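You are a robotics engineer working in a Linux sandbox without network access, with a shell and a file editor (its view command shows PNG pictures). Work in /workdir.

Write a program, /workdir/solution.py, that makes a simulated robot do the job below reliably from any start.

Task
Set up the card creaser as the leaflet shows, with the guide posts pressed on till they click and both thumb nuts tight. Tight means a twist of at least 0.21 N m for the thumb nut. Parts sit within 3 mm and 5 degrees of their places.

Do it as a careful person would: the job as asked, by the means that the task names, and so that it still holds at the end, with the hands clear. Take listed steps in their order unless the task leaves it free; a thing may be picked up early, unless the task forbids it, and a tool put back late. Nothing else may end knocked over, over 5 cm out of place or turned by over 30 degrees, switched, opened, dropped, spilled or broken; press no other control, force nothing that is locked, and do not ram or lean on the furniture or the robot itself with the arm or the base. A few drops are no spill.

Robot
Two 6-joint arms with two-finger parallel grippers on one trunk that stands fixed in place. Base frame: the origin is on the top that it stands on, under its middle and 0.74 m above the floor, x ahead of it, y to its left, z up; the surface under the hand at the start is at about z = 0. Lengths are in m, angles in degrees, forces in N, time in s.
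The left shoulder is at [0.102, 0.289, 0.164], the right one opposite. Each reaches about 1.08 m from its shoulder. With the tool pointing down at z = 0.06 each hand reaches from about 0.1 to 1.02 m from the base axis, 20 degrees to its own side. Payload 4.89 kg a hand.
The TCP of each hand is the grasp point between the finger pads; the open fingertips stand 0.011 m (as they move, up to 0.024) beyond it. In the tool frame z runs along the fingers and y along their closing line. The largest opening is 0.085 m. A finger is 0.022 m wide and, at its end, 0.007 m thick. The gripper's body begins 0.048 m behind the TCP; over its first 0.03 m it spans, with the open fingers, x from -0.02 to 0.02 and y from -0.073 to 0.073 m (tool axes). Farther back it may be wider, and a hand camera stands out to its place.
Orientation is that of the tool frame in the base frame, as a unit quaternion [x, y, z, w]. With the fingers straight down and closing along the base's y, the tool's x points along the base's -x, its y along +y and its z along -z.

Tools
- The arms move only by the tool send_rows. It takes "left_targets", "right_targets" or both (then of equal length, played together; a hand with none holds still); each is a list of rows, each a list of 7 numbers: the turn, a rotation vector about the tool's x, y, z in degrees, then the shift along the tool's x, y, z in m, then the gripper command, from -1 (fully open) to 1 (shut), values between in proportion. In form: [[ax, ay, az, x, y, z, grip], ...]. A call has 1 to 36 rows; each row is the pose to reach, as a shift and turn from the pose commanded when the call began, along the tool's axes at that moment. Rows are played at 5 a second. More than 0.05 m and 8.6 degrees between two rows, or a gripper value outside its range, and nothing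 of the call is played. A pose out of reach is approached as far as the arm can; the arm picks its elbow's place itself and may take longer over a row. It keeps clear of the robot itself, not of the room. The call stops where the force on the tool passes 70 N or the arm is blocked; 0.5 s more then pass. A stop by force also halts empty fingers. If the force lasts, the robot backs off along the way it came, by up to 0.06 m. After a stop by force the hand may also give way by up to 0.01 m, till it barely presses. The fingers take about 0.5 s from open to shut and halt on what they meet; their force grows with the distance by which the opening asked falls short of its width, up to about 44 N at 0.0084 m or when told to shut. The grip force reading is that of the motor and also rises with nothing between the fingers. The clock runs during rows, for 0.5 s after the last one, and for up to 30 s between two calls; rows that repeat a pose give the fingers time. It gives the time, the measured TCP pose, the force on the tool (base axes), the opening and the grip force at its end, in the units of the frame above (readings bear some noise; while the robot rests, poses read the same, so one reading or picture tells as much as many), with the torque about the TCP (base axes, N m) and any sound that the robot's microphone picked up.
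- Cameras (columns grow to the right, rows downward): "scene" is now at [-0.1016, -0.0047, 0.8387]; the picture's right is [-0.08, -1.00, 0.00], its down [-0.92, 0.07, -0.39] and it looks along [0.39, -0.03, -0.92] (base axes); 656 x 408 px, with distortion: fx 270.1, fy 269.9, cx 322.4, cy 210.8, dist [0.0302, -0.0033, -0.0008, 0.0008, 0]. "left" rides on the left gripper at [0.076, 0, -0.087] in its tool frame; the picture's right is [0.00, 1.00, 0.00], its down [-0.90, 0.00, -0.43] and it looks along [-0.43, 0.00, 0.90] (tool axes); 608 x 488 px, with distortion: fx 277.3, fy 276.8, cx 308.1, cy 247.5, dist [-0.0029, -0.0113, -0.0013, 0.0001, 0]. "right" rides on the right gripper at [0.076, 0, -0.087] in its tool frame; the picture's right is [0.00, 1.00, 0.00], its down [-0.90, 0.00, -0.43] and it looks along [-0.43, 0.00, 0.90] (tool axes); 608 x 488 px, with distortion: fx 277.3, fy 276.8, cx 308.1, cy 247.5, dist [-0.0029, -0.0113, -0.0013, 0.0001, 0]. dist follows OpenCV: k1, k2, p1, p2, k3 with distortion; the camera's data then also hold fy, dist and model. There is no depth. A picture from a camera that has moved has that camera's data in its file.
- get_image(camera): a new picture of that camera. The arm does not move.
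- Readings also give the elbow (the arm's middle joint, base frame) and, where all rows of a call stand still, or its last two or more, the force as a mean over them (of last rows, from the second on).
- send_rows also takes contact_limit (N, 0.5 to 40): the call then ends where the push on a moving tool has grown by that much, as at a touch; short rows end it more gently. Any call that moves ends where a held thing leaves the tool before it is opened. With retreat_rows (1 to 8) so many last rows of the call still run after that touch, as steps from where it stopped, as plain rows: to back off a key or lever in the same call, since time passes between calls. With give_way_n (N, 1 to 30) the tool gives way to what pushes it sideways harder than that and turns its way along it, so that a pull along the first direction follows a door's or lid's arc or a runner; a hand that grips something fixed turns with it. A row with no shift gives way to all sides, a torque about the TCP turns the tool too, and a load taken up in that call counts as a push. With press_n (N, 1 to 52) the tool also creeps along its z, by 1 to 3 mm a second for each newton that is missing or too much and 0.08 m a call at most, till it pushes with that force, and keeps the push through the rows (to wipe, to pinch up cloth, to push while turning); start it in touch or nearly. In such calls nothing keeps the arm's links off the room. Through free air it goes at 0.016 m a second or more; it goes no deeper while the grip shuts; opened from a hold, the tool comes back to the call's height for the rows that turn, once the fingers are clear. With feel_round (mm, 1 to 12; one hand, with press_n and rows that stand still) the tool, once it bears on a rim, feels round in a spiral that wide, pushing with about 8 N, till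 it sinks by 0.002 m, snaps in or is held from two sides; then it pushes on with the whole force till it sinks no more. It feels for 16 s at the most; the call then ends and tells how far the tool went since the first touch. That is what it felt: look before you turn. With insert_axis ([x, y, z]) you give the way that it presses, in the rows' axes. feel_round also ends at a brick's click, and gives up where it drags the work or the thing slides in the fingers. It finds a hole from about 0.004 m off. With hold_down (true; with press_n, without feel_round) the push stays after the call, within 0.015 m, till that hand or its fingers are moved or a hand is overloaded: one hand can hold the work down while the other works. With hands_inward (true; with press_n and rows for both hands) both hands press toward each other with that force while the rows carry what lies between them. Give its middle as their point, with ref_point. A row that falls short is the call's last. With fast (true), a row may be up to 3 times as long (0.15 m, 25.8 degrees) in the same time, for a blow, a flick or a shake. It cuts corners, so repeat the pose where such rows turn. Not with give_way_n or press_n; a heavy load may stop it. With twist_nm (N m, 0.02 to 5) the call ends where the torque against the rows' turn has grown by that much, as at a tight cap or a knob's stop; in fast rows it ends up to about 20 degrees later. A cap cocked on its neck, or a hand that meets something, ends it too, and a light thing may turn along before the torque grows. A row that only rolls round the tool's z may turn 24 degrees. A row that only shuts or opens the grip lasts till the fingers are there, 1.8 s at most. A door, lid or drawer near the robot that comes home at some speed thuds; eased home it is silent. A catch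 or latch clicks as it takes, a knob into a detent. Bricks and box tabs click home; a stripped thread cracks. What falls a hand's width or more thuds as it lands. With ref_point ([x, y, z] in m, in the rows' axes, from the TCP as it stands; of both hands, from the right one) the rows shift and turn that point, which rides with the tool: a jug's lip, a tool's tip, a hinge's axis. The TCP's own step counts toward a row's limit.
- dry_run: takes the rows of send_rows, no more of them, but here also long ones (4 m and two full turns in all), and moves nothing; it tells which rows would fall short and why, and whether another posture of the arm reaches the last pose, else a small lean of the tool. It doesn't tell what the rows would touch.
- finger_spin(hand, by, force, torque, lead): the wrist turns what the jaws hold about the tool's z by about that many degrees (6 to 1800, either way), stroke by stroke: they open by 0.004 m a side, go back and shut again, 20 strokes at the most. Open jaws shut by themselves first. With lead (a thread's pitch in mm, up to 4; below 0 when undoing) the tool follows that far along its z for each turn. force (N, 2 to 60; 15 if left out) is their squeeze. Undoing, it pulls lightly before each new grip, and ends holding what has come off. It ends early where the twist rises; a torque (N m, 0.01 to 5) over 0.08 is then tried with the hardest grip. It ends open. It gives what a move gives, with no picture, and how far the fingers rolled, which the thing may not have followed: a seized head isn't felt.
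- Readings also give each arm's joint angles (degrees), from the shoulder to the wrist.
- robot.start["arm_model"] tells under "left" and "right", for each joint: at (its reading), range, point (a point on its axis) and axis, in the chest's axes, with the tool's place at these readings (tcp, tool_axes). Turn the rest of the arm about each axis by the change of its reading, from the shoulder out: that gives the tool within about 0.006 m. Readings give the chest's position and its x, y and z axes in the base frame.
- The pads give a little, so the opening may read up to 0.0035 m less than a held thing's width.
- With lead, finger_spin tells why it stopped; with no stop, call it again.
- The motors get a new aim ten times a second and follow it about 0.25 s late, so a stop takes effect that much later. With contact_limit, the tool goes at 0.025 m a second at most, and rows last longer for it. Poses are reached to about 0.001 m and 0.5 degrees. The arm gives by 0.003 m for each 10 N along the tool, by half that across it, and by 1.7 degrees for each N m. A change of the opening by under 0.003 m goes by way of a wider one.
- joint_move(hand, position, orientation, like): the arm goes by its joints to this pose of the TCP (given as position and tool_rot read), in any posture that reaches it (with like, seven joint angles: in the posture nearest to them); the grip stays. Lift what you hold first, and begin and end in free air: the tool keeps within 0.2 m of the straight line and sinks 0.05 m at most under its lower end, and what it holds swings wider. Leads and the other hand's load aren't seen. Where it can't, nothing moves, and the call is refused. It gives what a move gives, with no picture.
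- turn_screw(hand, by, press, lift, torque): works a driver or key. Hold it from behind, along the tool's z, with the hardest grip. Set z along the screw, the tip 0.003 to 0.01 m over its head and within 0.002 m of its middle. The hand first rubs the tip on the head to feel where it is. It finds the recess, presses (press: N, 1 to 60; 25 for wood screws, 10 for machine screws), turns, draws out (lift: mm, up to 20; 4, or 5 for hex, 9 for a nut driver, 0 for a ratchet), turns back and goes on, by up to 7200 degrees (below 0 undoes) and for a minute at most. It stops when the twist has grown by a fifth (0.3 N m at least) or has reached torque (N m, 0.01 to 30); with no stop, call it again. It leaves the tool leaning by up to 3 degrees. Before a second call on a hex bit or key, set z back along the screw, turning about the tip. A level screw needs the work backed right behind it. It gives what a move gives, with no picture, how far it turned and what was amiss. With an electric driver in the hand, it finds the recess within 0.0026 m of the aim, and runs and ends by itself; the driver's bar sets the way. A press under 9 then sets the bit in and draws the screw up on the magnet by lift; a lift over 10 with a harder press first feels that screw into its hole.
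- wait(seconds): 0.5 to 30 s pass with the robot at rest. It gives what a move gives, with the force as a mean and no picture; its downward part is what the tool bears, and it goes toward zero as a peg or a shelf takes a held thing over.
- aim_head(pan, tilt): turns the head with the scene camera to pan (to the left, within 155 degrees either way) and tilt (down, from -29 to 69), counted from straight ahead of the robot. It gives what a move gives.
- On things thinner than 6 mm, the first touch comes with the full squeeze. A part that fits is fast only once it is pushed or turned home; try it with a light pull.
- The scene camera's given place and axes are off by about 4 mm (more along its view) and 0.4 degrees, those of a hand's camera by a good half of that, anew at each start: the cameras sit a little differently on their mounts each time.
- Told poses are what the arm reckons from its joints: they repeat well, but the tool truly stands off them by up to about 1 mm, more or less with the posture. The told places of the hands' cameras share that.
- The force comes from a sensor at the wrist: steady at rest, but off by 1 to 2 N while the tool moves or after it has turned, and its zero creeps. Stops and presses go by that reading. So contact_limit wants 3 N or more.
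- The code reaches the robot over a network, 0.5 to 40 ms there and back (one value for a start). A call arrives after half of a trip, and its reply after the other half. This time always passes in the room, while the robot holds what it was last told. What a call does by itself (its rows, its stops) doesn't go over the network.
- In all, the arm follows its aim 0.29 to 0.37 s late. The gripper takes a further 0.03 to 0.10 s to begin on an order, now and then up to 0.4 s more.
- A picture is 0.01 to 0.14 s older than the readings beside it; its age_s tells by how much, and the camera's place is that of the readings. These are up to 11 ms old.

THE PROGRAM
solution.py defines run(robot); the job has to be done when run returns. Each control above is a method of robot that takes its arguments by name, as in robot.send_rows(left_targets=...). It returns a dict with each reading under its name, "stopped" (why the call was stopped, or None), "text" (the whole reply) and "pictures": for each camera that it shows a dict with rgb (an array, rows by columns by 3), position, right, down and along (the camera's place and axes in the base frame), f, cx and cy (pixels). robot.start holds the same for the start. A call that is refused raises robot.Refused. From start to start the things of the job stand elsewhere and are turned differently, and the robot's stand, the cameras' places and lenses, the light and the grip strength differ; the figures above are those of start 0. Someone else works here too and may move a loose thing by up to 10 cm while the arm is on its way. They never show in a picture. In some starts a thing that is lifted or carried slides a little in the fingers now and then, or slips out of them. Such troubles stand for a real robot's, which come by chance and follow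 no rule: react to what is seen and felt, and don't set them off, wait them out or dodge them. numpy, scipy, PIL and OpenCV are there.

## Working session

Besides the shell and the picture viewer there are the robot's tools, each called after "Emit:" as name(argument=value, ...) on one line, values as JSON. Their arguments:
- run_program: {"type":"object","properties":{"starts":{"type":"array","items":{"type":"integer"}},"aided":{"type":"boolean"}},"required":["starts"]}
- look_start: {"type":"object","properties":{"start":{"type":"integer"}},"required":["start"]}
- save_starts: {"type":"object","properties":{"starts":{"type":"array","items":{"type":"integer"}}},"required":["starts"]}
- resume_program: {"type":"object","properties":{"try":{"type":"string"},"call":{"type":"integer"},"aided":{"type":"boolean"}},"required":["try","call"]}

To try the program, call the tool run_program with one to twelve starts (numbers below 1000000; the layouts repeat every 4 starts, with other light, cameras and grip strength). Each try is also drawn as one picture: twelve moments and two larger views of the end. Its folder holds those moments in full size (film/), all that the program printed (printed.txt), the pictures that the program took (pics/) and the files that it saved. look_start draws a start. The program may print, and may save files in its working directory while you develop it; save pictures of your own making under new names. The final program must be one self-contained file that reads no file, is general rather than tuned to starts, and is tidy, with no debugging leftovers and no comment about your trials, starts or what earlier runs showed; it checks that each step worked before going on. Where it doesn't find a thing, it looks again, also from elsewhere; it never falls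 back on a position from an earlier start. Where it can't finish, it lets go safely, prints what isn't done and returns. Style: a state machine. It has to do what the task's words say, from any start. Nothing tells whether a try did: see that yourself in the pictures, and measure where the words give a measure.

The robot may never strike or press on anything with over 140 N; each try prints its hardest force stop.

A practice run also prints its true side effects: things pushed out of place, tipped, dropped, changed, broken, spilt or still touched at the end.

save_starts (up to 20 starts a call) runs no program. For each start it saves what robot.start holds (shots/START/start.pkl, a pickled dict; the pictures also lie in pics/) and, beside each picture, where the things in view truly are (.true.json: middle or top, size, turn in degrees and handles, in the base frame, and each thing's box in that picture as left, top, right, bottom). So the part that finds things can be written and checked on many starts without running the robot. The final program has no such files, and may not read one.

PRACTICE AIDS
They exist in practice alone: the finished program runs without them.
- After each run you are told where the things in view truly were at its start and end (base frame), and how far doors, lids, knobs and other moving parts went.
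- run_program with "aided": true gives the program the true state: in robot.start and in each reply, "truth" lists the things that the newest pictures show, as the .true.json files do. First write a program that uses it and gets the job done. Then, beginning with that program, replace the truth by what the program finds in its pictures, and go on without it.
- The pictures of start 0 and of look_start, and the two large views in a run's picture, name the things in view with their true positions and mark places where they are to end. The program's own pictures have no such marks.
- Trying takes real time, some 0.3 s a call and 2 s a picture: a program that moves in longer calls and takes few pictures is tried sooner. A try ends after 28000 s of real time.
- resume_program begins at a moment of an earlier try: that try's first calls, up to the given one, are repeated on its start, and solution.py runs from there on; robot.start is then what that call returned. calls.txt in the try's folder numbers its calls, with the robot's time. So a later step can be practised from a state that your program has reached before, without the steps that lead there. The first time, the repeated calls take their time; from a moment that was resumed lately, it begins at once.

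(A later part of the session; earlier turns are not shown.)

```bash
cd /workdir && cat src/50_arm.py src/60_table.py src/65_grasp.py
```

```text
# ---------------------------------------------------------------- the arms

OVER_ALL = 0.215                        # what is carried passes at this height, over the finished creaser
OVER_LOOSE = 0.085                      # and at this height over the loose parts
ROW_SHIFT, ROW_TURN = 0.045, 8.0


class Trouble(Exception):
    """Something didn't go as planned."""


def raised(pose, height):
    return Pose(vec(*pose.at[:2], max(pose.at[2], height)), pose.rot)


class Arm:
    OFFSET = 0.134                      # of the arm's plane from its base axis, toward the other arm
    NEAREST = 0.265                     # the wrist comes no nearer to the base axis

    def __init__(self, robot, name):
        self.robot, self.name = robot, name
        self.side = 1 if name == "left" else -1
        self.base = vec(0.06, 0.42 * self.side, 0)
        self.mount, self.plate = CAMERA_MOUNT, None
        self.grip, self.station, self.heard = -1.0, None, ""
        self.read(robot.start)
        self.commanded = self.pose

    def read(self, reply):
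        self.reply = reply
        self.pose = Pose(np.array(reply[self.name + "_position"], float), Rot.from_quat(reply[self.name + "_tool_rot"]))
        self.opening = float(reply[self.name + "_grip_width"])
        self.heard += "".join(line for line in reply.get("text", "").splitlines() if line.startswith("heard"))
        return reply

    def wrist_reach(self, pose):
        return gap(pose(-0.27 * UP), self.base)

    def roll(self, pose):
        """The last joint's angle from the middle of its range, and the tool's yaw counted to match."""
        out = pose(-0.27 * UP) - self.base
        facing = heading(out) + self.side * np.degrees(np.arcsin(min(1, self.OFFSET / self.wrist_reach(pose))))
        roll = wrap(heading(pose.rot.apply([0, 1, 0])) - 90 - facing)
        return roll, facing + roll

    @property
    def yaw(self):
        return self.roll(self.pose)[1]

    def may_reach(self, pose):
        return self.wrist_reach(pose) > self.NEAREST and abs(self.roll(pose)[0]) < 166

    def path(self, goals, shift=ROW_SHIFT, angle=ROW_TURN):
        """Poses in even steps through the goals; the hand turns the way round that its last joint allows."""
        poses = []
        for a, b in zip([self.commanded] + goals, goals):
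            yaw_a, yaw_b = self.roll(a)[1], self.roll(b)[1]
            if abs(self.roll(a)[0]) > 166 and abs(wrap(yaw_b - yaw_a)) < 45:
                yaw_a = yaw_b - wrap(yaw_b - yaw_a)
            lean_a, lean_b = turn("z", -yaw_a) * a.rot, turn("z", -yaw_b) * b.rot
            tip = (lean_a.inv() * lean_b).as_rotvec()
            sweep = abs(yaw_b - yaw_a) + np.degrees(np.linalg.norm(tip))
            count = int(max(np.linalg.norm(b.at - a.at) / shift, sweep / angle)) + 1
            poses += [Pose(a.at + t * (b.at - a.at), turn("z", yaw_a + t * (yaw_b - yaw_a)) * lean_a * Rot.from_rotvec(t * tip))
                      for t in np.arange(1, count + 1) / count]
        return poses

    def rows(self, poses):
        """The poses as rows; their rotation vectors run on past a half turn without a jump."""
        rows, last = [], np.zeros(3)
        for step in (self.commanded.inv() * pose for pose in poses):
            spin = np.degrees(step.rot.as_rotvec())
            last = min(spin, spin * (1 - 360 / max(np.linalg.norm(spin), 1e-9)),
                       key=lambda option: np.linalg.norm(option - last) + 1e3 * (np.linalg.norm(option) > 355))
            rows.append([*last.tolist(), *step.at.tolist(), self.grip])
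        return {self.name + "_targets": rows}

    def track(self, goal):
        """Keeps up with the commanded pose, which rows count from; small misses are the joints' play."""
        miss = np.r_[self.pose.at - goal.at, (self.pose.rot * goal.rot.inv()).as_rotvec()]
        self.commanded = goal.nudged(miss * np.where(np.abs(miss) > np.repeat([0.001, 0.012], 3), 1.0, 0.25))

    def play(self, poses, **options):
        for first in range(0, len(poses), 36):
            chunk = poses[first:first + 36]
            self.read(self.robot.send_rows(**self.rows(chunk), **options))
            self.track(chunk[-1])
            if self.reply["stopped"]:
                break
        return self.reply

    def off(self, goal):
        return np.linalg.norm(goal.at - self.pose.at), np.degrees((goal.rot * self.pose.rot.inv()).magnitude())

    def move(self, *goals):
        """Moves through free air."""
        stopped = self.play(self.path(list(goals)))["stopped"]
        if not stopped and not within(self.off(goals[-1]), ((0, 0.003), (0, 2))):
            self.wait()
            self.track(goals[-1])
            stopped = self.play(self.path([goals[-1]]))["stopped"]
        if stopped or not within(self.off(goals[-1]), ((0, 0.006), (0, 3))):
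            raise Trouble(f"the {self.name} hand didn't get where it was sent: {stopped or 'it fell short'}")

    def lower(self, goal, shift=0.005, limit=5):
        """Goes toward the goal till something is touched; tells whether it got there."""
        for _ in range(2):
            start = self.pose.at[2]
            self.play(self.path([goal], shift), contact_limit=limit)
            if not self.reply["stopped"] or self.off(goal)[0] < 0.001 or start - self.pose.at[2] < 0.001:
                break
        return self.pose.at[2] < goal.at[2] + 0.0015

    def press(self, force, rows=5, **options):
        down = self.pose.rot.inv().apply(-UP).tolist()
        return self.play([self.commanded] * rows, press_n=force, insert_axis=down, **options)

    def spin(self, by, pitch_mm, **options):
        """Turns what is between the fingers, stroke by stroke, along its thread; tells why that stopped early."""
        reply = self.read(self.robot.finger_spin(hand=self.name, by=by, lead=float(np.sign(by)) * pitch_mm, **options))
        self.commanded = self.pose
        self.set_opening(self.opening)
        return reply["stopped"] or ""

    def stands_twist(self, width, torque):
        """Grips a thing of that width and turns it slowly clockwise; tells whether it held against the torque."""
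        unloaded = self.wait()[self.name + "_ft_torque"][2]
        taken_up = self.open(0)[self.name + "_ft_torque"][2] - unloaded
        if abs(self.opening - width) > 0.003:
            return False
        turned = Pose(self.commanded.at, turn("z", -20) * self.commanded.rot)
        stopped = self.play(self.path([turned], angle=1), twist_nm=max(torque - taken_up, 0.03))["stopped"]
        return "torque grew" in (stopped or "")

    def set_opening(self, opening):
        self.grip = float(np.clip(1 - 2 * opening / FULL_OPENING, -1, 1))

    def open(self, opening):
        """Opens the fingers that far; 0 grips."""
        self.set_opening(opening)
        return self.play([self.commanded] * 3)

    def wait(self):
        return self.read(self.robot.wait(seconds=0.5))

    def look(self):
        self.wait()
        picture = self.robot.get_image(camera=self.name)["pictures"][self.name]
        return View(picture, self.pose.at, self.mount, self.opening)

    def rise(self, height):
        """Goes straight up, as near to that height as the arm can."""
        if self.commanded.at[2] < height - 0.005:
            stopped = self.play(self.path([raised(self.commanded, height)]))["stopped"]
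            if stopped and "force" in stopped:
                raise Trouble(f"the {self.name} hand is caught")

    def route(self, goals, hang=0.03):
        """A way to the goals, over everything on the table, that the arm can follow; else None."""
        height = OVER_ALL + hang
        start, end = raised(self.commanded, height), raised(goals[0], height)
        middle = self.plate.at if self.plate else vec(0.3, 0, 0)
        ways = [[start, end], [start, Pose(vec(middle[0] + 0.06, middle[1], height), end.rot), end]]
        if gap(start.at, middle) > 0.17:
            nearer = middle + (start.at - middle) * 0.14 / gap(start.at, middle)
            ways.append([raised(self.commanded, OVER_LOOSE + hang), Pose(vec(*nearer[:2], height), start.rot), end])
        if gap(self.pose.at, goals[0].at) < 0.01 and self.off(goals[0])[1] < 3:
            ways = [[]]
        for way in ways:
            if all(map(self.may_reach, way[1:] + goals)) and self.can_follow(way + goals):
                return way + goals
        return None

    def can_follow(self, goals):
        poses = self.path(goals, 0.12, 30)
        try:
            return "every row is in reach" in self.robot.dry_run(**self.rows(poses))["text"]
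        except self.robot.Refused:
            return False

    def travel(self, goal, hang=0.03):
        way = self.route([goal], hang)
        if way is None:
            raise Trouble(f"the {self.name} arm finds no way to where it is needed")
        self.move(*way)

    def outpost(self, outward, reach, height):
        """A pose of the empty hand by the arm's own heading (outward is away from the other arm)."""
        facing = turn("z", self.side * outward)
        return Pose(self.base + facing.apply([reach, -self.side * self.OFFSET, height]), tool_turn(self.side * outward))

    def stand_by(self, station):
        """Gets out of the way: "parked" at its own side, or "tucked" high up to free the table near its base."""
        parked = self.outpost(20, 0.34, 0.38)
        tuck = [self.outpost(20, 0.3, 0.68)] + [self.outpost(outward, 0.24, 0.7) for outward in (0, -20, -45)]
        if self.station == "tucked" and station != "tucked":
            self.move(*tuck[::-1], parked)
        elif self.station is None:
            self.move(*(self.route([parked]) or [raised(self.commanded, parked.at[2]), parked]))
        if station == "tucked" and self.station != "tucked":
            self.move(*tuck)
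        self.station = station


# ---------------------------------------------------------------- what stands where

WORK_AREA = [(-0.05, 0.55), (-0.5, 0.55)]
ROBOT_FEET = [pillar((0, 0), 0.05, 0.06), pillar((0.06, 0.42), 0.078, 0.1), pillar((0.06, -0.42), 0.078, 0.1)]


def column_of(kind, pose):
    corners = pose(kind.corners())
    top = corners[:, 2].max()
    if kind.round and abs(pose.tilt - 90) > 80:
        return pillar(pose.at, kind.size[0] / 2, top)
    middle, sides, angle = cv2.minAreaRect(np.float32(corners[:, :2]))
    return Column(Pose(vec(*middle, 0), turn("z", angle)), tuple(np.divide(sides, 2)), 0.0, top)


class Table:
    """The loose parts as last seen, and the steps that are done."""

    def __init__(self):
        self.loose, self.done = [], []
        self.fallen = set()             # kinds of which a part may have fallen over

    def fixed(self, plate):
        stubs = [(xy, 0.007, 0.02) for xy in SCREWS] + [(xy, 0.004, PIN_TOP) for xy in POST_PINS + GUIDE_PINS]
        shafts = [((0, y), SHAFT_RADIUS, STUD_TOP) for y in (SHAFT_Y, -SHAFT_Y)]
        return (ROBOT_FEET + [Column(plate, (PLATE_HALF, PLATE_HALF), 0.0, PLATE_TOP)]
                + [pillar(plate(vec(*xy, 0)), radius, top) for xy, radius, top in stubs + shafts]
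                + [column_of(step.kind, plate * step.seat) for step in self.done])

    def obstacles(self, plate, but=None):
        return self.fixed(plate) + [column_of(part.kind, part.pose) for part in self.loose
                                    if but is None or gap(part.centre, but.centre) > 0.012]

    def mask_creaser(self, view, plate):
        def block(xy, half, low, high):
            return plate(np.array([(*np.add(xy, corner), z) for corner in rectangle(half, half) for z in (low, high)]))

        view.cover(block((0, 0), PLATE_HALF, 0, PLATE_TOP), view.bare)
        for xy in SCREWS:
            view.cover(block(xy, 0.006, PLATE_TOP, 0.02))
        for y in (SHAFT_Y, -SHAFT_Y):
            view.cover(block((0, y), SHAFT_RADIUS, PLATE_TOP, STUD_TOP))
        for step in self.done:
            view.cover((plate * step.seat)(step.kind.corners()))

    def find(self, view, plate, area, kinds, strictness=1.0):
        """The loose parts in the area that the view shows. Of two readings of a thing, the likelier one counts."""
        def likelihood(part):
            return part.score + 0.15 * any(is_same(part, old) for old in self.loose)

        self.mask_creaser(view, plate)
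        fixed, kept = self.fixed(plate), []
        for part in sorted(find_parts(view, kinds, area, plate, self.fallen), key=likelihood, reverse=True):
            if (part.score >= strictness * part.sure and within(part.centre, WORK_AREA)
                    and clearance(part.centre[None], fixed) > 0.003 and clearance(part.centre[None], ROBOT_FEET) > 0.02
                    and not any(overlap(view, part, other) for other in kept)):
                kept.append(part)
        return [right_way_up(view, part, self.loose) if part.kind in self.fallen else part for part in kept]

    def note(self, view, plate, area, kinds):
        """Brings the loose parts in the area up to date from a view, and gives those that it shows."""
        seen = self.find(view, plate, area, kinds)
        for old in list(self.loose):
            rivals = [new for new in seen if gap(new.centre, old.centre) < 0.4 * (new.kind.size[1] + old.kind.size[1])]
            if any(new.range > old.range + 0.1 and (new.kind is not old.kind or gap(new.centre, old.centre) < 0.004)
                   for new in rivals):
                seen = [new for new in seen if new not in rivals]
            elif rivals or self.is_gone(view, old, seen):
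                self.loose.remove(old)
        self.loose += seen
        return seen

    @staticmethod
    def is_gone(view, part, seen):
        again = judge(view, part.kind, part.pose)
        return (again.range < max(0.3, part.range) and view.agreement(part.kind.model, part.pose)[1] > 0.85
                and again.score < 0.7 * part.sure and not any(overlap(view, part, other) for other in seen))

    def forget(self, part):
        self.loose = [other for other in self.loose if gap(other.centre, part.centre) > 0.012]

    def remember(self, part):
        self.forget(part)
        self.loose.append(part)

    def free_spots(self, plate, near, arms):
        """Spots of the table that have room round them and that both arms reach, best first."""
        obstacles = self.obstacles(plate)
        spots = [vec(x, y, 0) for x, y in product(np.arange(0.12, 0.43, 0.03), np.arange(-0.2, 0.3, 0.03))
                 if min(gap((x, y), arm.base) for arm in arms) > 0.3]
        return sorted(spots, key=lambda spot: 0.1 * gap(spot, near) - min(clearance(spot[None], obstacles), 0.08))


# ---------------------------------------------------------------- grasps

PAD_BITE = 0.006                        # the point that is gripped lies this far up from the fingertips
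FINGER_ROOM = 0.016                     # the fingers come down this much wider than the part
LETTING_GO = 0.008                      # and this much wider to leave it, or where there is little room
RIGHTING = (45, -45)                    # a part taken at one of these leans and put down at the other is turned by 90


@dataclass
class Grasp:
    tool: Pose
    held: Pose                          # the part in the tool frame
    width: float
    lean: float
    opening: float                      # with which the fingers come down


def swing_of(held):
    """The lean of the tool at which the held part is upright."""
    up = held.rot.apply(UP)
    return wrap(np.degrees(np.arctan2(up[0], up[2])) + 180)


def grasps_of(part, leans):
    """Grasps that close across the part's upright axis, as deep as what it rests on allows."""
    kind, pose = part.kind, part.pose
    lying, on_head = 45 < pose.tilt < 135, pose.tilt >= 135
    facing = heading(part.axis) if lying else pose.yaw
    spins = kind.round and not lying
    levels = [kind.height - kind.grip - PAD_BITE if on_head else kind.grip + PAD_BITE]
    if lying and kind.height > 0.03:
        levels = [share * kind.height for share in (0.55, 0.25, 0.8)]
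    for yaw, lean, level in product(range(-180, 180, 15) if spins else (facing, facing + 180), leans, levels):
        rot, bite = tool_turn(yaw, lean), pose(UP * level)
        width = kind.size[1] if kind.round else np.ptp(pose(kind.corners()) @ rot.apply([0, 1, 0]))
        now = bite[2] - pose(kind.corners())[:, 2].min()
        later = now if lean not in RIGHTING else level if lying else kind.size[1] / 2
        sine, cosine = abs(np.sin(np.radians(lean))), np.cos(np.radians(lean))
        aside = np.clip(0.7 * (later - now), -0.004, 0.004)         # toward the pad's lower corner
        depth = min(PAD_BITE, (min(now + aside * sine, later - aside * sine) - 0.0015 - 0.011 * sine) / cosine)
        tool = Pose(bite - rot.apply([aside * np.sign(lean), 0, fingertip(width) - depth]), rot)
        square_on = pose if lying or not (spins or yaw != facing) else Pose(pose.at, turn("z", yaw - pose.yaw) * pose.rot)
        grasp = Grasp(tool, tool.inv() * square_on, width, lean, width + FINGER_ROOM)
        if grasp.opening < FULL_OPENING and (lean not in RIGHTING or abs(swing_of(grasp.held)) < pose.tilt):
            yield grasp


def hover_over(tool):
    return raised(tool, max(0.115, tool.at[2] + 0.05))
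```

```bash
cd /workdir && sed -n 1,260p src/70_job.py
```

```text
# ---------------------------------------------------------------- the job

PALM_ON_STUD = 0.144                    # the lowest that the TCP can go over a shaft
CLEAR = OVER_ALL + 0.03                 # the height at which an empty hand passes over everything
NUT_PITCH_MM, NUT_RUN = 1.25, 0.008
NUT_TORQUE, PROOF_TORQUE = 0.3, 0.26    # in N m; 0.21 counts as tight
TRIES_PER_STEP = 24


class Job:
    """The state machine: each state does its piece of work and returns the next state."""

    def __init__(self, robot):
        self.robot = robot
        self.arms = [Arm(robot, "right"), Arm(robot, "left")]
        self.table = Table()
        self.todo = leaflet_steps()
        self.unproven = [step for step in self.todo if step.kind is NUT]
        self.rough_plate = self.part = self.grasp = self.held = self.seat = None
        self.tries = 0

    def run(self):
        state = self.locate_plate
        while state:
            try:
                state = state()
            except (Trouble, self.robot.Refused) as trouble:
                print(f"{self.todo[0] if self.todo else 'finishing'}: {trouble}")
                state = self.after_trouble(state)

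    # ------------------------------------------------------------ helpers

    @property
    def step(self):
        return self.todo[0]

    @property
    def hang(self):
        """How far what the hand carries can reach under the TCP."""
        return max(0.03, np.linalg.norm(self.held(self.step.kind.corners())[:, ::2], axis=1).max())

    @property
    def entry(self):
        """The level at which the part meets its pins, shaft or stud."""
        return PIN_TOP if self.step.kind in (POST, GUIDE) else STUD_TOP if self.step.kind in (BAR, NUT) else SHOULDER

    def again(self, state):
        """Counts a try at the present step, and gives up after too many."""
        self.tries += 1
        return state if self.tries <= TRIES_PER_STEP else self.give_up

    def other(self, arm):
        return self.arms[arm is self.arms[0]]

    def take_over(self, arm, idle_station="parked"):
        """Makes this arm the working one, with the other out of its way."""
        idle = self.other(arm)
        if idle.station is None and arm.station != "tucked":
            idle.stand_by("parked")
        if idle.station != idle_station or arm.station == "tucked":
            self.park_both()
            idle.stand_by(idle_station)
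        self.arm, arm.station = arm, None

    def park_both(self):
        for arm in sorted(self.arms, key=lambda arm: arm.station == "tucked"):
            arm.stand_by("parked")

    def observe(self, view, area):
        kinds = [kind for kind in KINDS if any(step.kind is kind for step in self.todo)]
        return self.table.note(view, self.arm.plate, area, kinds)

    def known(self):
        return [part for part in self.table.loose if part.kind is self.step.kind]

    def look_toward(self, spot, bearings):
        """Looks at a spot of the table from high up, along the first bearing that the arm can take."""
        self.arm.set_opening(FULL_OPENING)
        for bearing in bearings:
            stand = Pose(vec(*spot[:2], 0.25) + turn("z", bearing).apply([0.05, 0, 0]), tool_turn(bearing))
            way = self.arm.route([stand])
            if way:
                self.arm.move(*way)
                self.observe(self.arm.look(), square(spot, 0.22))
                return

    def rank_grasps(self, arm, part, leans):
        """The grasps that leave room round the hand, best first."""
        obstacles = self.table.obstacles(arm.plate, but=part)
        over_it = arm is self.arm and gap(arm.pose.at, part.centre) < 0.03
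        ranked = []
        for grasp in grasps_of(part, leans):
            if not arm.may_reach(grasp.tool):
                continue
            points = grasp.tool(hand_points(grasp.opening))
            room = clearance(points, obstacles)
            if room < 0.003:
                grasp.opening = grasp.width + LETTING_GO
                if room < -0.003 or clearance(grasp.tool(hand_points(grasp.opening)), obstacles) < 0.001:
                    continue
            roll, yaw = arm.roll(grasp.tool)
            toward_leaflet = max(0, points[points[:, 2] < 0.28, 0].max() - 0.48)
            crowding = max(0, 0.25 - gap(grasp.tool(CAMERA_MOUNT.at), self.other(arm).base))
            turning = 0.2 * min(abs(yaw - arm.yaw), 30) if over_it else 0.02 * abs(yaw - self.fitting_yaw(self.step, arm))
            if toward_leaflet < 0.09:
                ranked.append((-1000 * min(room, 0.02) + 0.5 * abs(grasp.lean) - 0.1 * grasp.lean + 0.1 * max(0, abs(roll) - 120)
                               + 60 * (toward_leaflet + crowding) + turning, grasp))
        return best_first(ranked)

    @staticmethod
    def fitting_yaw(step, arm):
        """The hand works across the shafts, with its camera on the outer side of the one that it fits to."""
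        return arm.plate.yaw - 90 * (np.sign(step.seat.at[1]) or arm.side)

    def holds(self):
        return abs(self.arm.opening - self.grasp.width + 0.0008) < 0.003

    def see_held(self):
        """Measures the part in the fingers again; tells whether it is still there."""
        view = self.arm.look()
        if self.holds():
            self.held = find_held(view, self.step.kind, self.held)
        return self.holds()

    def sits_well(self):
        """Whether the part is held straight and deep enough to be fitted; a nut has to turn about the tool's axis."""
        kind = self.step.kind
        aside, _, sunk = self.held(kind.middle) - self.grasp.held(kind.middle)
        limits = (2.5, 0.0012, 0.003) if kind is NUT else (4, 0.003, kind.height - kind.grip - 0.005)
        return all(np.abs([swing_of(self.held), aside, sunk]) < limits)

    def tool_at(self, level):
        """The tool's pose that puts the held part straight over its seat, with its underside at that level."""
        return self.seat.moved(UP * (level - self.seat.at[2])) * self.held.inv()

    def release_level(self):
        """How low the hand can take the part; on a shaft the palm meets the stud, and the part slides the rest."""
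        level = self.seat.at[2]
        return level if self.step.kind in (POST, GUIDE) else level + max(0.0, PALM_ON_STUD - self.tool_at(level).at[2])

    def seats(self):
        """The turns in which the held part may go to its seat, best first."""
        arm, kind = self.arm, self.step.kind
        outer = self.fitting_yaw(self.step, arm)
        swings = np.arange(-15, 15.1, 1.5) if kind is POST else [0]
        seats = [Pose(arm.plate(self.step.seat.at), turn("z", outer + half + swing)) for half in (0, 180) for swing in swings]
        if kind is not POST:
            return seats
        hand = hand_points(self.grasp.width + LETTING_GO)
        columns = [column for column in self.table.fixed(arm.plate) if column.top > PIN_TOP]
        rooms = [clearance((seat * self.held.inv())(hand), columns) for seat in seats]
        return best_first((-room + 2e-6 * abs(wrap(seat.yaw - outer)), seat) for room, seat in zip(rooms, seats) if room > 0.001)

    def let_go(self):
        self.held = None
        self.arm.open(self.grasp.width + LETTING_GO)

    # ------------------------------------------------------------ states: getting to know the table

    def locate_plate(self):
        self.rough_plate = find_plate(View(self.robot.start["pictures"]["scene"]), WORK_AREA)
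        for pan, tilt in ((0, 67), (25, 55), (-25, 55)):
            if not self.rough_plate:
                self.park_both()
                self.robot.aim_head(pan=pan, tilt=tilt)
                self.rough_plate = find_plate(View(self.robot.get_image(camera="scene")["pictures"]["scene"]), WORK_AREA)
        if self.rough_plate:
            return self.calibrate_hands
        print("the base plate is nowhere to be seen")
        return self.give_up

    def calibrate_hands(self):
        """Each hand looks at the plate from four sides, which also shows the parts round it."""
        arm = next((arm for arm in self.arms[::-1] if arm.plate is None), None)
        if arm is None:
            return self.choose
        self.take_over(arm)
        views = []
        for yaw in (-90, 0, 90, 180):
            arm.travel(self.rough_plate * Pose(UP * 0.235, tool_turn(-arm.side * yaw)), hang=0.02)
            views.append(arm.look())
        found = [plate for plate in (find_plate(view, square(self.rough_plate.at, 0.04)) for view in views) if plate]
        if not found:
            raise Trouble(f"the {arm.name} camera doesn't show the base plate")
        plate, mount = calibrate(views, Pose(np.mean([plate.at for plate in found], axis=0), found[0].rot))
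        if min(view.agreement(PLATE, plate)[0] for view in views) < 0.55:
            self.rough_plate = found[0]
            raise Trouble(f"the {arm.name} camera's views of the base plate don't agree")
        arm.plate, arm.mount, self.rough_plate = plate, mount, plate
        for view in views:
            self.observe(view, WORK_AREA)
        self.look_toward(plate.at + vec(0.03, 0.2 * arm.side, 0), [arm.side * bearing for bearing in (90, 45, 0)])
        return self.calibrate_hands

    def search_near(self):
        """Looks for the part round the place where it was last."""
        last, yaw = self.part.centre, self.arm.yaw
        self.table.forget(self.part)
        self.arm.rise(CLEAR)
        for swing in (0, 120, -120):
            self.look_toward(last, [yaw + swing, yaw + 1.5 * swing + 30])
            if any(gap(part.centre, last) < 0.15 for part in self.known()):
                return self.choose
        return self.search_table if self.step.kind in self.table.fallen else self.choose

    def search_table(self):
        """Looks all over the table, till it shows a part of the kind that wasn't known."""
        count, middle = len(self.known()), self.arm.plate.at
        side = np.sign(self.step.seat.at[1]) or self.arm.side
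        spots = [vec(x, y, 0) for x, y in product((0.38, 0.13), (-0.28, -0.08, 0.16, 0.34))]
        for spot in sorted(spots, key=lambda spot: (side * spot[1] < 0, -spot[0], abs(spot[1]))):
            near = min(self.arms, key=lambda arm: gap(arm.base, spot))
            crossing = gap(near.base, spot) < 0.25
            self.take_over(self.other(near) if crossing else near, "tucked" if crossing else "parked")
            self.look_toward(spot + 0.25 * (middle - spot), heading(spot - middle) + vec(0, 45, -45, 90, -90, 180))
            if len(self.known()) > count:
                break
        if self.known():
            return self.choose
        if self.step.kind not in self.table.fallen:
            self.table.fallen.add(self.step.kind)
            return self.search_table
        print(f"no {self.step.kind.name} is to be seen")
        return self.give_up

    # ------------------------------------------------------------ states: fetching a part

    def choose(self):
        if not self.todo:
            return self.prove_tight
        if not self.known():
            return self.again(self.search_table)
        side = np.sign(self.step.seat.at[1])
        self.part = max(self.known(), key=lambda part: side * part.centre[1] + 4 * min(part.score - part.kind.sure, 0.12))
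        return self.again(self.approach)

    def approach(self):
        """Brings a hand over the part: the near one, else the far one, with the fingers leaning if need be."""
        near = min(self.arms, key=lambda arm: gap(arm.base, self.part.centre))
        far, leaning = self.other(near), (15, -15, 30, -30)
        options = [(near, RIGHTING), (far, RIGHTING)] if self.part.pose.tilt > 45 else []
        for arm, leans in options + [(near, (0,)), (far, (0,)), (far, leaning), (near, leaning)]:
            for self.grasp in self.rank_grasps(arm, self.part, leans)[:16]:
                self.take_over(arm, "parked" if arm is near else "tucked")
                way = arm.route([hover_over(self.grasp.tool), self.grasp.tool, raised(self.grasp.tool, CLEAR + 0.03)])
                if way:
                    arm.set_opening(self.grasp.opening)
                    arm.move(*way[:-2])
                    return self.aim
        self.table.forget(self.part)
        raise Trouble("no hand can get at it")

    def aim(self):
        """Looks at the part from close over it, since it may have been moved."""
        last, view = self.part, self.arm.look()
        leeway = 0.01 if last.pose.tilt < 10 else 0.02
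        seen = [part for part in self.observe(view, square(last.centre, 0.13))
```

```bash
cd /workdir && sed -n 260,510p src/70_job.py
```

```text
        seen = [part for part in self.observe(view, square(last.centre, 0.13))
                if part.kind is last.kind and gap(part.centre, last.centre) < leeway]
        self.table.remember(last)
        seen = seen or self.table.find(view, self.arm.plate, square(last.centre, 0.8 * leeway), [last.kind], 0.4)
        if not seen:
            return self.search_near
        self.table.forget(last)
        self.part = seen[0]
        self.table.remember(self.part)
        for grasp in self.rank_grasps(self.arm, self.part, [self.grasp.lean])[:3] if self.part.axis @ last.axis > 0.7 else ():
            shift, swing = self.arm.off(hover_over(grasp.tool))
            if shift < 1.5 * leeway and swing < 10 and self.arm.can_follow([hover_over(grasp.tool), grasp.tool]):
                self.grasp = grasp
                return self.pick
        return self.again(self.approach)

    def pick(self):
        """Comes down round the part, and closes if it is still there."""
        arm, kind = self.arm, self.step.kind
        arm.set_opening(self.grasp.opening)
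        arm.move(hover_over(self.grasp.tool))
        arrived = arm.lower(self.grasp.tool)
        view = arm.look()
        pose = fit_resting(view, kind, self.part.pose)
        shift = pose(kind.middle) - self.part.centre
        upright = self.part.pose.tilt < 10
        there = view.agreement(kind.model, pose)[0] > (0.6 if upright else 0.35) * kind.sure
        if not (arrived and there and np.linalg.norm(shift) < (0.004 if upright else 0.008)):
            return self.search_near
        tool = self.grasp.tool.moved(shift)
        if np.linalg.norm(shift) > 0.0006:
            arm.lower(tool)
        arm.open(0)
        if not self.holds():
            print(f"{self.step}: the fingers didn't close on it")
            arm.open(self.grasp.opening)
            return self.search_near
        offset = arm.pose.inv()((tool * self.grasp.held).at) - self.grasp.held.at
        self.held = self.grasp.held.moved(offset * [1, 0, 1])
        self.table.forget(self.part)
        return self.carry

    def carry(self):
        """Takes the part over its seat and measures how it sits in the fingers there."""
        if not self.sits_well():
            return self.set_down
        for self.seat in self.seats()[:8]:
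            way = self.arm.route([self.tool_at(OVER_ALL), self.tool_at(self.release_level())], self.hang)
            if way:
                self.arm.move(*way[:-1])
                if not self.see_held():
                    return self.lost
                return self.fit_part if self.sits_well() else self.set_down
        return self.set_down

    def placings(self):
        """Poses of the tool that rest the held part on a free spot: upright if the hand can lean so far, else lying."""
        arm, kind = self.arm, self.step.kind
        swing = swing_of(self.held)
        lean = min((swing, swing - 90 * np.sign(swing), wrap(swing - 180)), key=lambda lean: abs(lean) > 55)
        obstacles, hand = self.table.obstacles(arm.plate), hand_points(self.grasp.width + LETTING_GO)
        for spot in self.table.free_spots(arm.plate, arm.pose.at, self.arms)[:12]:
            near = min(self.arms, key=lambda each: gap(each.base, spot))
            for turned in (0, 45, -45, 90, -90, 135, -135, 180):
                part = Sighting(kind, kind.resting(tool_turn(arm.yaw + turned, lean) * self.held.rot).moved(spot), 1.0, 0.3)
                tool = part.pose * self.held.inv()
                points = np.vstack([tool(hand), part.pose(kind.corners())])
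                if (clearance(points, obstacles) > 0.01 and points[points[:, 2] < 0.28, 0].max() < 0.5
                        and self.rank_grasps(near, part, (0,) if lean == swing else RIGHTING)):
                    yield tool, part

    def set_down(self):
        """Puts the held part down, to take it afresh."""
        for tool, part in self.placings():
            way = self.arm.route([tool.moved(UP * 0.02), tool], self.hang)
            if way:
                self.arm.move(*way[:-1])
                if not self.holds():
                    return self.lost
                self.arm.lower(tool.moved(-UP * 0.004), 0.003, 4)
                self.let_go()
                self.table.remember(part)
                self.arm.move(hover_over(self.arm.commanded))
                return self.choose
        print(f"{self.step}: there is no free spot to put it down")
        return self.give_up

    def lost(self):
        """The part has left the fingers: it may have dropped toward its seat, or it lies somewhere, any way up."""
        print(f"{self.step}: it slipped out of the fingers")
        self.let_go()
        self.table.fallen.add(self.step.kind)
        if gap(self.arm.pose.at, self.arm.plate(self.step.seat.at)) < 0.006:
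            self.part = Sighting(self.step.kind, self.seat, 0.0)
            return self.feel_for_it
        self.part = Sighting(self.step.kind, Pose((self.part.centre + self.arm.pose.at) / 2), 0.0)
        return self.search_near

    def feel_for_it(self):
        """Feels whether a part that dropped over its seat is caught where it goes on, and takes it again if so."""
        arm, kind = self.arm, self.step.kind
        level = self.entry - 0.003 * (kind in (POST, NUT))
        caught = self.seat.moved(UP * (level - self.seat.at[2])) * self.grasp.held.inv()
        if kind in (POST, NUT) or arm.pose.at[2] > caught.at[2] - 0.003:
            arm.lower(caught)
            arm.open(0)
            if self.holds():
                self.held = self.grasp.held
                return self.again(self.carry)
            self.let_go()
        return self.search_near if kind in (POST, NUT) else self.check

    # ------------------------------------------------------------ states: fitting a part

    def fit_part(self):
        """Lowers the part onto its pins, shaft or stud, and feels for the way in where it catches."""
        arm, kind = self.arm, self.step.kind
        entry = self.entry
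        goal = STUD_TOP - 0.004 if kind is NUT else self.release_level()
        bottom = self.tool_at(goal if goal > self.seat.at[2] and kind is not NUT else goal - 0.003)

        def short_by():
            return (arm.pose * self.held).at[2] - goal

        def stuck():
            return self.holds() and ("snap" not in arm.heard if kind is POST else short_by() > 0.002)

        arm.heard = ""
        arm.move(self.tool_at(OVER_ALL))
        if arm.lower(self.tool_at(entry + 0.006)):
            arm.lower(bottom, 0.004 if entry == SHOULDER else 0.002, 4)
        if (arm.pose * self.held).at[2] > max(entry, STUD_TOP * (entry == SHOULDER)) + 0.01:
            return self.draw_back if self.holds() else self.lost
        if stuck() and entry != SHOULDER:
            arm.press({POST: 16, NUT: 6}.get(kind, 10), 7)
        for width in (3,) if entry == PIN_TOP else (3, 5):
            if stuck() and short_by() > 0.002:
                arm.press({POST: 20, NUT: 8}.get(kind, 10), 3, feel_round=width)
            if stuck() and entry == SHOULDER:
                arm.lower(arm.commanded.moved(UP * (bottom.at[2] - arm.commanded.at[2])), limit=6)
        for force in (22, 35):
            if stuck() and kind is POST and short_by() < 0.004:
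                arm.press(force, 6)
        if not self.holds():
            return self.lost
        if stuck():
            return self.draw_back
        if kind is NUT:
            return self.tighten
        self.let_go()
        return self.check

    def draw_back(self):
        print(f"{self.step}: it didn't go on, trying again")
        self.arm.rise(self.tool_at(OVER_ALL).at[2])
        return self.again(self.carry if self.tries % 2 else self.set_down)

    def tighten(self):
        """Screws the nut down till the twist rises; one that binds high up, or doesn't take, comes off again."""
        arm = self.arm
        arm.press(6, 3)
        held, self.held, top = self.held, None, arm.pose.at[2]
        for _ in range(5):
            stopped = arm.spin(900, NUT_PITCH_MM, torque=NUT_TORQUE)
            if stopped or top - arm.pose.at[2] > NUT_RUN + 0.003:
                break
        if "torque asked for" in stopped and top - arm.pose.at[2] > NUT_RUN - 0.003:
            return self.check
        for _ in range(5):
            if arm.pose.at[2] < top + 0.001 and "come off" in arm.spin(-900, NUT_PITCH_MM, torque=2 * NUT_TORQUE):
                break
        arm.open(0)
        self.held = held
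        return self.draw_back if self.holds() else self.lost

    def check(self):
        """Looks at the part from beside the creaser, from up to three places: it has to be in its seat."""
        arm = self.arm
        arm.rise(CLEAR)
        arm.set_opening(FULL_OPENING)
        seat, start = arm.plate * self.step.seat, arm.commanded
        for aside in (vec(0.05, 0, 0), vec(0.07, 0.05, 0), vec(0.03, -0.05, 0)):
            way = arm.route([start * Pose(aside)])
            if way:
                arm.move(*way)
            if is_seated(arm.look(), self.step.kind, seat):
                print(f"{self.step}: done")
                self.table.done.append(self.todo.pop(0))
                self.part, self.tries = None, 0
                return self.choose
        print(f"{self.step}: it isn't in its seat")
        self.table.fallen.add(self.step.kind)
        self.part = Sighting(self.step.kind, seat, 0.0)
        return self.again(self.search_near)

    def prove_tight(self):
        """With both nuts on, takes hold of each again and measures the twist that it stands."""
        if not self.unproven:
            return self.finish
        arm, step, width = self.arm, self.unproven[-1], NUT.size[0]
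        at = arm.plate(step.seat.at) + UP * (NUT.grip + fingertip(width))
        for yaw in self.fitting_yaw(step, arm) + vec(0, 180):
            tool = Pose(at, tool_turn(yaw))
            way = arm.route([raised(tool, CLEAR), tool, Pose(at, tool_turn(yaw - 20))])
            if way:
                arm.set_opening(width + 0.01)
                arm.move(*way[:-2])
                arm.lower(tool)
                if arm.stands_twist(width, PROOF_TORQUE):
                    print(f"{step}: it stands a twist of {PROOF_TORQUE} N m")
                    self.unproven.pop()
                else:
                    arm.spin(720, NUT_PITCH_MM, torque=NUT_TORQUE)
                arm.open(width + 0.01)
                arm.rise(CLEAR)
                break
        return self.again(self.prove_tight) if self.unproven else self.finish

    # ------------------------------------------------------------ states: ending

    def after_trouble(self, failed):
        if failed in (self.give_up, self.finish):
            return self.finish if failed == self.give_up else None
        if self.held is not None:
            return self.again(self.set_down if self.holds() else self.lost)
        if failed in (self.check, self.tighten):
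            return self.again(self.check)
        return self.again(self.choose if all(arm.plate for arm in self.arms) else self.calibrate_hands)

    def give_up(self):
        """Puts down what the hand still holds, if it can where that was taken from."""
        arm = self.arm
        if self.held is not None and self.holds():
            arm.move(*(arm.route([hover_over(self.grasp.tool)], self.hang) or [arm.commanded]))
            arm.lower(arm.commanded.moved(UP * (self.grasp.tool.at[2] - arm.commanded.at[2])))
            self.let_go()
        return self.finish

    def finish(self):
        left = [str(step) for step in self.todo] or [f"tightening the {step}" for step in self.unproven]
        print("not done: " + ", ".join(left) if left else "the card creaser is set up")
        self.park_both()
        return None


def run(robot):
    Job(robot).run()
```

```bash
cd /workdir && ls; ls tries 2>/dev/null | tail -20; cat dev.py hook_drop.py; cat after.sh; cat lg.py; cat fal.py
```

```text
after.sh
build.sh
cal.pkl
chk1.py
data.py
det.pkl
det1.py
det2.py
det3.py
dev.py
dims.py
dims2.py
dims3.py
ed.py
ev.sh
fake.py
fal.py
fp.py
held.pkl
held1.py
held2.py
held3.py
held4.py
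held5.py
hook_drop.py
lg.py
lib0.py
lib1.py
meas.py
moved.py
pics
post1.py
posts.pkl
runs
shots
show.sh
sol.py
solution.py
src
src_v1
src_v2
start0
t1.py
t2.py
t3.py
t4.py
tones.py
v
x.npy


# ================= development logging only =================
import re, pickle, time, traceback
np.set_printoptions(precision=4, suppress=True, linewidth=200)
LOG=[]; TXT=[]; CUR={'state':None,'truth':None,'job':None}
def say(*a): TXT.append(' '.join(map(str,a)))
_print=print
def print(*a):
    say(">>",*a)
    if not str(a[0]).endswith((": done","N m","test drop")): _print(str(a[0])[:90])
class Proxy:
    def __init__(s,r): s._r=r; s.start=r.start; s.Refused=r.Refused; s.t=0; s.n=0
    def __getattr__(s,name):
        f=getattr(s._r,name)
        def call(**kw):
            try: rep=f(**kw)
            except s.Refused as e: say('  REFUSED',name,e); raise
            s.n+=1
            j=CUR['job']
            if rep.get('truth'): CUR['truth']=rep['truth']
            if j.held is not None and j.todo and rep.get('truth') and j.arm.name+'_position' in rep:
                T=Pose(np.array(rep[j.arm.name+'_position']),Rot.from_quat(rep[j.arm.name+'_tool_rot'])); k=j.step.kind
                c=[t for t in rep['truth'] if t['name']==k.name]
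                if c:
                    t=min(c,key=lambda t:np.linalg.norm(t['centre']-T.at)); d=(T.inv()(np.array(t['centre']))-j.grasp.held(k.middle))*1000
                    CUR['dev']=d,t['tilt']
                    if np.abs(d).max()>2.6 or t['tilt']>4: say('      true slide',np.round(d,1),t['tilt'])
            if name=='get_image':
                p=dict(rep['pictures'][kw['camera']]); p['rgb']=cv2.imencode('.png',p['rgb'])[1]
                a=[a for a in j.arms if a.name==kw['camera']]
                e=dict(state=CUR['state'],step=str(j.todo[0]) if j.todo else None,cam=kw['camera'],pic=p,truth=rep.get('truth'),t=s.t,ndone=len(j.table.done))
                P=lambda q: None if q is None else (q.at,q.rot.as_quat())
                if a: a=a[0]; e.update(tcp=a.pose.at,opening=a.opening,mount=P(a.mount),plate=P(a.plate),held=P(j.held),part=None if j.part is None else P(j.part.pose))
                LOG.append(e); say('  #%d pic'%s.n,len(LOG)-1)
            elif name=='dry_run':
                if 'every row' not in rep['text']: say('  dry:',re.sub(r'row \d+(, \d+)+ ','',rep['text'])[:130].replace('\n',' | '))
            elif name!='wait':
                s.t=rep['time_s']; n='left' if 'left_targets' in kw or kw.get('hand')=='left' else 'right'
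                std=('time_s','left','right','chest','head','stops so','truth')
                ex=[l.replace('the force on the tool changed by as much as was asked','TOUCH').replace('; the commanded pose now lies on the row\'s line, as far along as the tool got','')[:130] for l in rep['text'].split('\n') if not l.startswith(std)]
                o={k:v for k,v in kw.items() if 'targets' not in k and k not in('insert_axis','hand')}
                R=Rot.from_quat(rep[n+'_tool_rot'])
                say('  #%d'%s.n,s.t,n[0],len(kw.get(n+'_targets',[])),o or '',rep[n+'_position'],'yaw %.1f tilt %.1f'%(wrap(heading(R.apply([0,1,0]))-90),180-Pose(0,R).tilt),'F',rep.get(n+'_mean force',rep[n+'_ft_force']),'Tz',rep[n+'_ft_torque'][2],'w',rep[n+'_grip_width'],ex or '')
            return rep
        return call
def _wrap(name):
    f=getattr(Job,name)
    def g(self):
        CUR['state']=name; say('==',name,self.todo[0] if self.todo else '',self.tries)
        if name in('approach','aim','pick') and self.part: say('  part',self.part.centre,'tilt %.0f'%self.part.pose.tilt,'%.2f'%self.part.score)
        r=f(self)
        if name in('calibrate_hands','search_table'):
            for p in self.table.loose: say('    map',p.kind.name,p.centre,'%.0f %.0f %.2f %.2f'%(p.pose.yaw,p.pose.tilt,p.score,p.range))
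            for a in self.arms:
                if a.plate: say('    plate',a.name,a.plate.at,'%.2f'%a.plate.yaw,a.mount.at-CAMERA_MOUNT.at)
        return r
    setattr(Job,name,g)
for _n in 'locate_plate calibrate_hands search_near search_table give_up choose approach aim pick carry set_down lost fit_part draw_back tighten check finish prove_tight feel_for_it'.split():
    if hasattr(Job,_n): _wrap(_n)
_fh=find_held
def find_held(view,kind,expected,*a):
    r=_fh(view,kind,expected,*a)
    say('  HELD',kind.name,expected.at*1000,None if r is None else ((r.at-expected.at)*1000,'swing %.1f'%(180-r.tilt),np.round(view.agreement(kind.model,view.tool*r),2)))
    return r
_fr=fit_resting
def fit_resting(view,kind,pose):
    r=_fr(view,kind,pose)
    if CUR['state']=='pick': say('  JUDGE',(r.at-pose.at)*1000,np.round(view.agreement(kind.model,r),2))
    return r
_is=is_seated
def is_seated(view,kind,seat):
    r=_is(view,kind,seat); say('  CHECK',r,np.round(view.agreement(kind.model,seat),2)); return r
def run(robot):
    j=CUR['job']=Job(Proxy(robot))
    if 'HOOK' in globals(): HOOK(j)
    try: j.run()
    except Exception: say(traceback.format_exc()); _print(traceback.format_exc()[-120:])
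    open('log.txt','w').write('\n'.join(TXT)); pickle.dump(LOG,open('log.pkl','wb'))


def HOOK(j):
    seed=int(abs(j.arms[0].pose.at[0]*1e4+j.arms[1].pose.at[1]*1e4)+j.robot.start['pictures']['scene']['rgb'][:20,:20].sum())
    rng=np.random.default_rng(seed+SEED); w=np.array([3,3,3,2,2,.5,.5,2,2,.5,.5,1,1,1,2,2]); want={}
    for n in rng.choice(16,NDROP,replace=False,p=w/w.sum()): want[int(n)]='carry' if rng.random()<0.55 else 'fit_part'
    say('DROP at',want)
    play=Arm.play
    def p(self,poses,**o):
        n=len(j.table.done)
        if want.get(n)==CUR['state'] and len(poses)>(6 if CUR['state']=='carry' else 3):
            del want[n]; k=int(rng.integers(1,len(poses)-1)); play(self,poses[:k],**o); g=self.grip
            self.set_opening(self.opening+0.006); play(self,[self.commanded]*2); self.grip=g; play(self,[self.commanded]*3)
            say('>> DROPPED',j.step,self.pose.at); raise Trouble('test drop')
        return play(self,poses,**o)
    Arm.play=p
SEED,NDROP=1,4
#!/bin/bash
# after.sh run pattern n
sed -n "/$2/,\$p" runs/$1/log.txt | uniq | grep -v "dry:\|true slide\|== choose" | sed 's/; the commanded pose.*//; s/ (\(right\|left\) hand)//; s/on the [a-z]* side//' | cut -c1-${W:-200} | head -${3:-40}
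import pickle, sys, cv2, numpy as np
from sol import *
np.set_printoptions(precision=4, suppress=True, linewidth=200)
def PP(q): return None if q is None else Pose(np.array(q[0]), Rot.from_quat(q[1]))
_c={}
def log(run):
    if run not in _c:
        import glob
        _c[run]=pickle.load(open(glob.glob('/workdir/runs/%s*/log.pkl'%run)[0] if '_' not in run else '/workdir/runs/%s/log.pkl'%run,'rb'))
    return _c[run]
def pic(e):
    p=dict(e['pic']); p['rgb']=cv2.imdecode(p['rgb'],1); return p
def view(e):
    return View(pic(e), e['tcp'], PP(e['mount']), e['opening']) if 'tcp' in e else View(pic(e))
def draw(e, models=(), crop=None, scale=2, label=None):
    v=view(e); im=cv2.resize(pic(e)['rgb'][...,::-1].copy(),None,fx=scale,fy=scale,interpolation=cv2.INTER_CUBIC)
    for m,pose,col in models:
        _,uv,n,w,_=v.trace(m,pose)
        for p,ww in zip(uv,w):
            if ww>0: cv2.circle(im,tuple(np.round((p+0.5)*scale-0.5).astype(int)),1,col,-1)
    if crop: x0,y0,x1,y1=[int(c*scale) for c in crop]; im=im[y0:y1,x0:x1]
    if 'tcp' in e: im=im[::-1,::-1].copy()
    if label: cv2.putText(im,label,(3,14),0,0.45,(0,0,255),1)
    return im
def sheet(ims, cols=3, name='v/a.png'):
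    h=max(i.shape[0] for i in ims); w=max(i.shape[1] for i in ims)
    ims=[cv2.copyMakeBorder(i,0,h-i.shape[0],0,w-i.shape[1],0) for i in ims]
    while len(ims)%cols: ims.append(np.zeros_like(ims[0]))
    cv2.imwrite('/workdir/'+name,np.vstack([np.hstack(ims[i:i+cols]) for i in range(0,len(ims),cols)]))
def kind_of(e): return [k for k in KINDS if e['step'].startswith(k.name)][0]
from lg import *
import sys
def shows(v,at): return v.sample(v.free,v.project(np.array([at])))[0]>0.99
def crop(run,i,at,w=45,s=4,models=()):
    e=log(run)[i]; v=view(e); c=v.project(np.array(at))[0]; c=np.clip(c,w,[608-w,488-w])
    return draw(e,models,(c[0]-w,c[1]-w,c[0]+w,c[1]+w),s,'%s %d %s'%(run[4:],i,e['state']))
if __name__=='__main__':
    L=log('017_start4'); n=len(L)
    ims=[crop('017_start0',13,(0.342,-0.087,0.01)),crop('017_start0',16,(0.42,-0.024,0.01)),crop('017_start0',18,(0.42,-0.02,0.03)),crop('017_start0',19,(0.42,-0.02,0.03)),
     crop('017_start4',n-6,(0.24,0.176,0.01)),crop('017_start4',n-5,(0.24,0.176,0.01)),crop('017_start4',n-3,(0.237,0.161,0.01)),crop('017_start4',n-2,(0.237,0.161,0.01))]
    def last(run,at):
        L=log(run); c=[i for i,e in enumerate(L) if e['state'].startswith('search') and shows(view(e),at)]
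        i=min(c,key=lambda i:np.linalg.norm(view(L[i]).camera.at-at)); return crop(run,i,at,60,3)
    ims+=[last('017_start1',(0.022,0.106,0.014)),last('017_start2',(0.289,0.261,0.01)),last('017_start5',(0.243,-0.058,0.021))]
    sheet(ims,4)
```

```bash
cd /workdir && for r in 0 1 2 3 6 7; do echo "=== $r"; grep -n ">>" runs/018_start$r/log.txt | grep -v ": done" | cut -c1-140 | uniq -f1 | head -24; done
```

```text
=== 0
99:>> DROPPED guide post on the black side [ 0.3188 -0.0778  0.2617]
100:>> guide post on the black side: test drop
102:>> guide post on the black side: it slipped out of the fingers
274:>> DROPPED card guide [0.4407 0.1245 0.0864]
275:>> card guide: test drop
277:>> card guide: it slipped out of the fingers
334:>> DROPPED red spacer on the amber side [0.2958 0.1774 0.2652]
335:>> red spacer on the amber side: test drop
337:>> red spacer on the amber side: it slipped out of the fingers
653:>> DROPPED yellow spacer on the black side [0.2454 0.0241 0.2064]
654:>> yellow spacer on the black side: test drop
656:>> yellow spacer on the black side: it slipped out of the fingers
719:>> thumb nut on the amber side: the right hand didn't get where it was sent: stopped in row 29 (right hand): the held thing left the too
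721:>> thumb nut on the amber side: it slipped out of the fingers
729:>> thumb nut on the amber side: no hand can get at it
785:>> thumb nut on the black side: no hand can get at it
944:>> not done: thumb nut on the black side
=== 1
107:>> DROPPED guide post on the black side [0.3016 0.0405 0.1021]
108:>> guide post on the black side: test drop
110:>> guide post on the black side: it slipped out of the fingers
167:>> DROPPED guide post on the amber side [0.2996 0.0621 0.2213]
168:>> guide post on the amber side: test drop
170:>> guide post on the amber side: it slipped out of the fingers
434:>> DROPPED blue spacer on the black side [0.2451 0.0253 0.2825]
435:>> blue spacer on the black side: test drop
437:>> blue spacer on the black side: it slipped out of the fingers
690:>> DROPPED thumb nut on the black side [0.2459 0.0246 0.2373]
691:>> thumb nut on the black side: test drop
693:>> thumb nut on the black side: it slipped out of the fingers
701:>> thumb nut on the black side: the left hand didn't get where it was sent: stopped in row 1 (left hand): the force on the tool passed i
705:>> thumb nut on the black side: the left hand didn't get where it was sent: stopped in row 4 (left hand): the held thing left the tool; 
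707:>> thumb nut on the black side: it slipped out of the fingers
768:>> thumb nut on the black side: no hand can get at it
919:>> not done: thumb nut on the black side
=== 2
106:>> DROPPED guide post on the black side [0.3006 0.0397 0.1214]
107:>> guide post on the black side: test drop
109:>> guide post on the black side: it slipped out of the fingers
124:>> guide post on the black side: no hand can get at it
185:>> guide post on the amber side: no hand can get at it
378:>> not done: guide post on the amber side, card guide, red spacer on the amber side, red spacer on the black side, grooved wheel on the 
=== 3
101:>> DROPPED guide post on the black side [ 0.3501 -0.2187  0.2618]
102:>> guide post on the black side: test drop
104:>> guide post on the black side: it slipped out of the fingers
194:>> DROPPED card guide [0.3223 0.1356 0.2651]
195:>> card guide: test drop
197:>> card guide: it slipped out of the fingers
229:>> no card guide is to be seen
247:>> not done: card guide, red spacer on the amber side, red spacer on the black side, grooved wheel on the black side, ridged wheel on th
=== 6
106:>> DROPPED guide post on the black side [0.3021 0.039  0.088 ]
107:>> guide post on the black side: test drop
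179:>> DROPPED guide post on the amber side [0.3015 0.0591 0.2305]
180:>> guide post on the amber side: test drop
182:>> guide post on the amber side: it slipped out of the fingers
331:>> guide post on the amber side: there is no free spot to put it down
339:>> not done: guide post on the amber side, card guide, red spacer on the amber side, red spacer on the black side, grooved wheel on the 
=== 7
138:>> DROPPED guide post on the amber side [0.3011 0.0614 0.1422]
139:>> guide post on the amber side: test drop
141:>> guide post on the amber side: it slipped out of the fingers
375:>> DROPPED card guide [0.2553 0.0927 0.2649]
376:>> card guide: test drop
378:>> card guide: it slipped out of the fingers
692:>> DROPPED blue spacer on the amber side [0.3533 0.3891 0.2873]
693:>> blue spacer on the amber side: test drop
695:>> blue spacer on the amber side: it slipped out of the fingers
760:>> blue spacer on the amber side: the left hand didn't get where it was sent: stopped in row 20 (left hand): the held thing left the too
762:>> blue spacer on the amber side: it slipped out of the fingers
983:>> DROPPED yellow spacer on the black side [0.2454 0.0258 0.235 ]
984:>> yellow spacer on the black side: test drop
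986:>> yellow spacer on the black side: it slipped out of the fingers
1173:>> thumb nut on the black side: it stands a twist of 0.26 N m
1213:>> thumb nut on the amber side: it stands a twist of 0.26 N m
1217:>> the card creaser is set up
```

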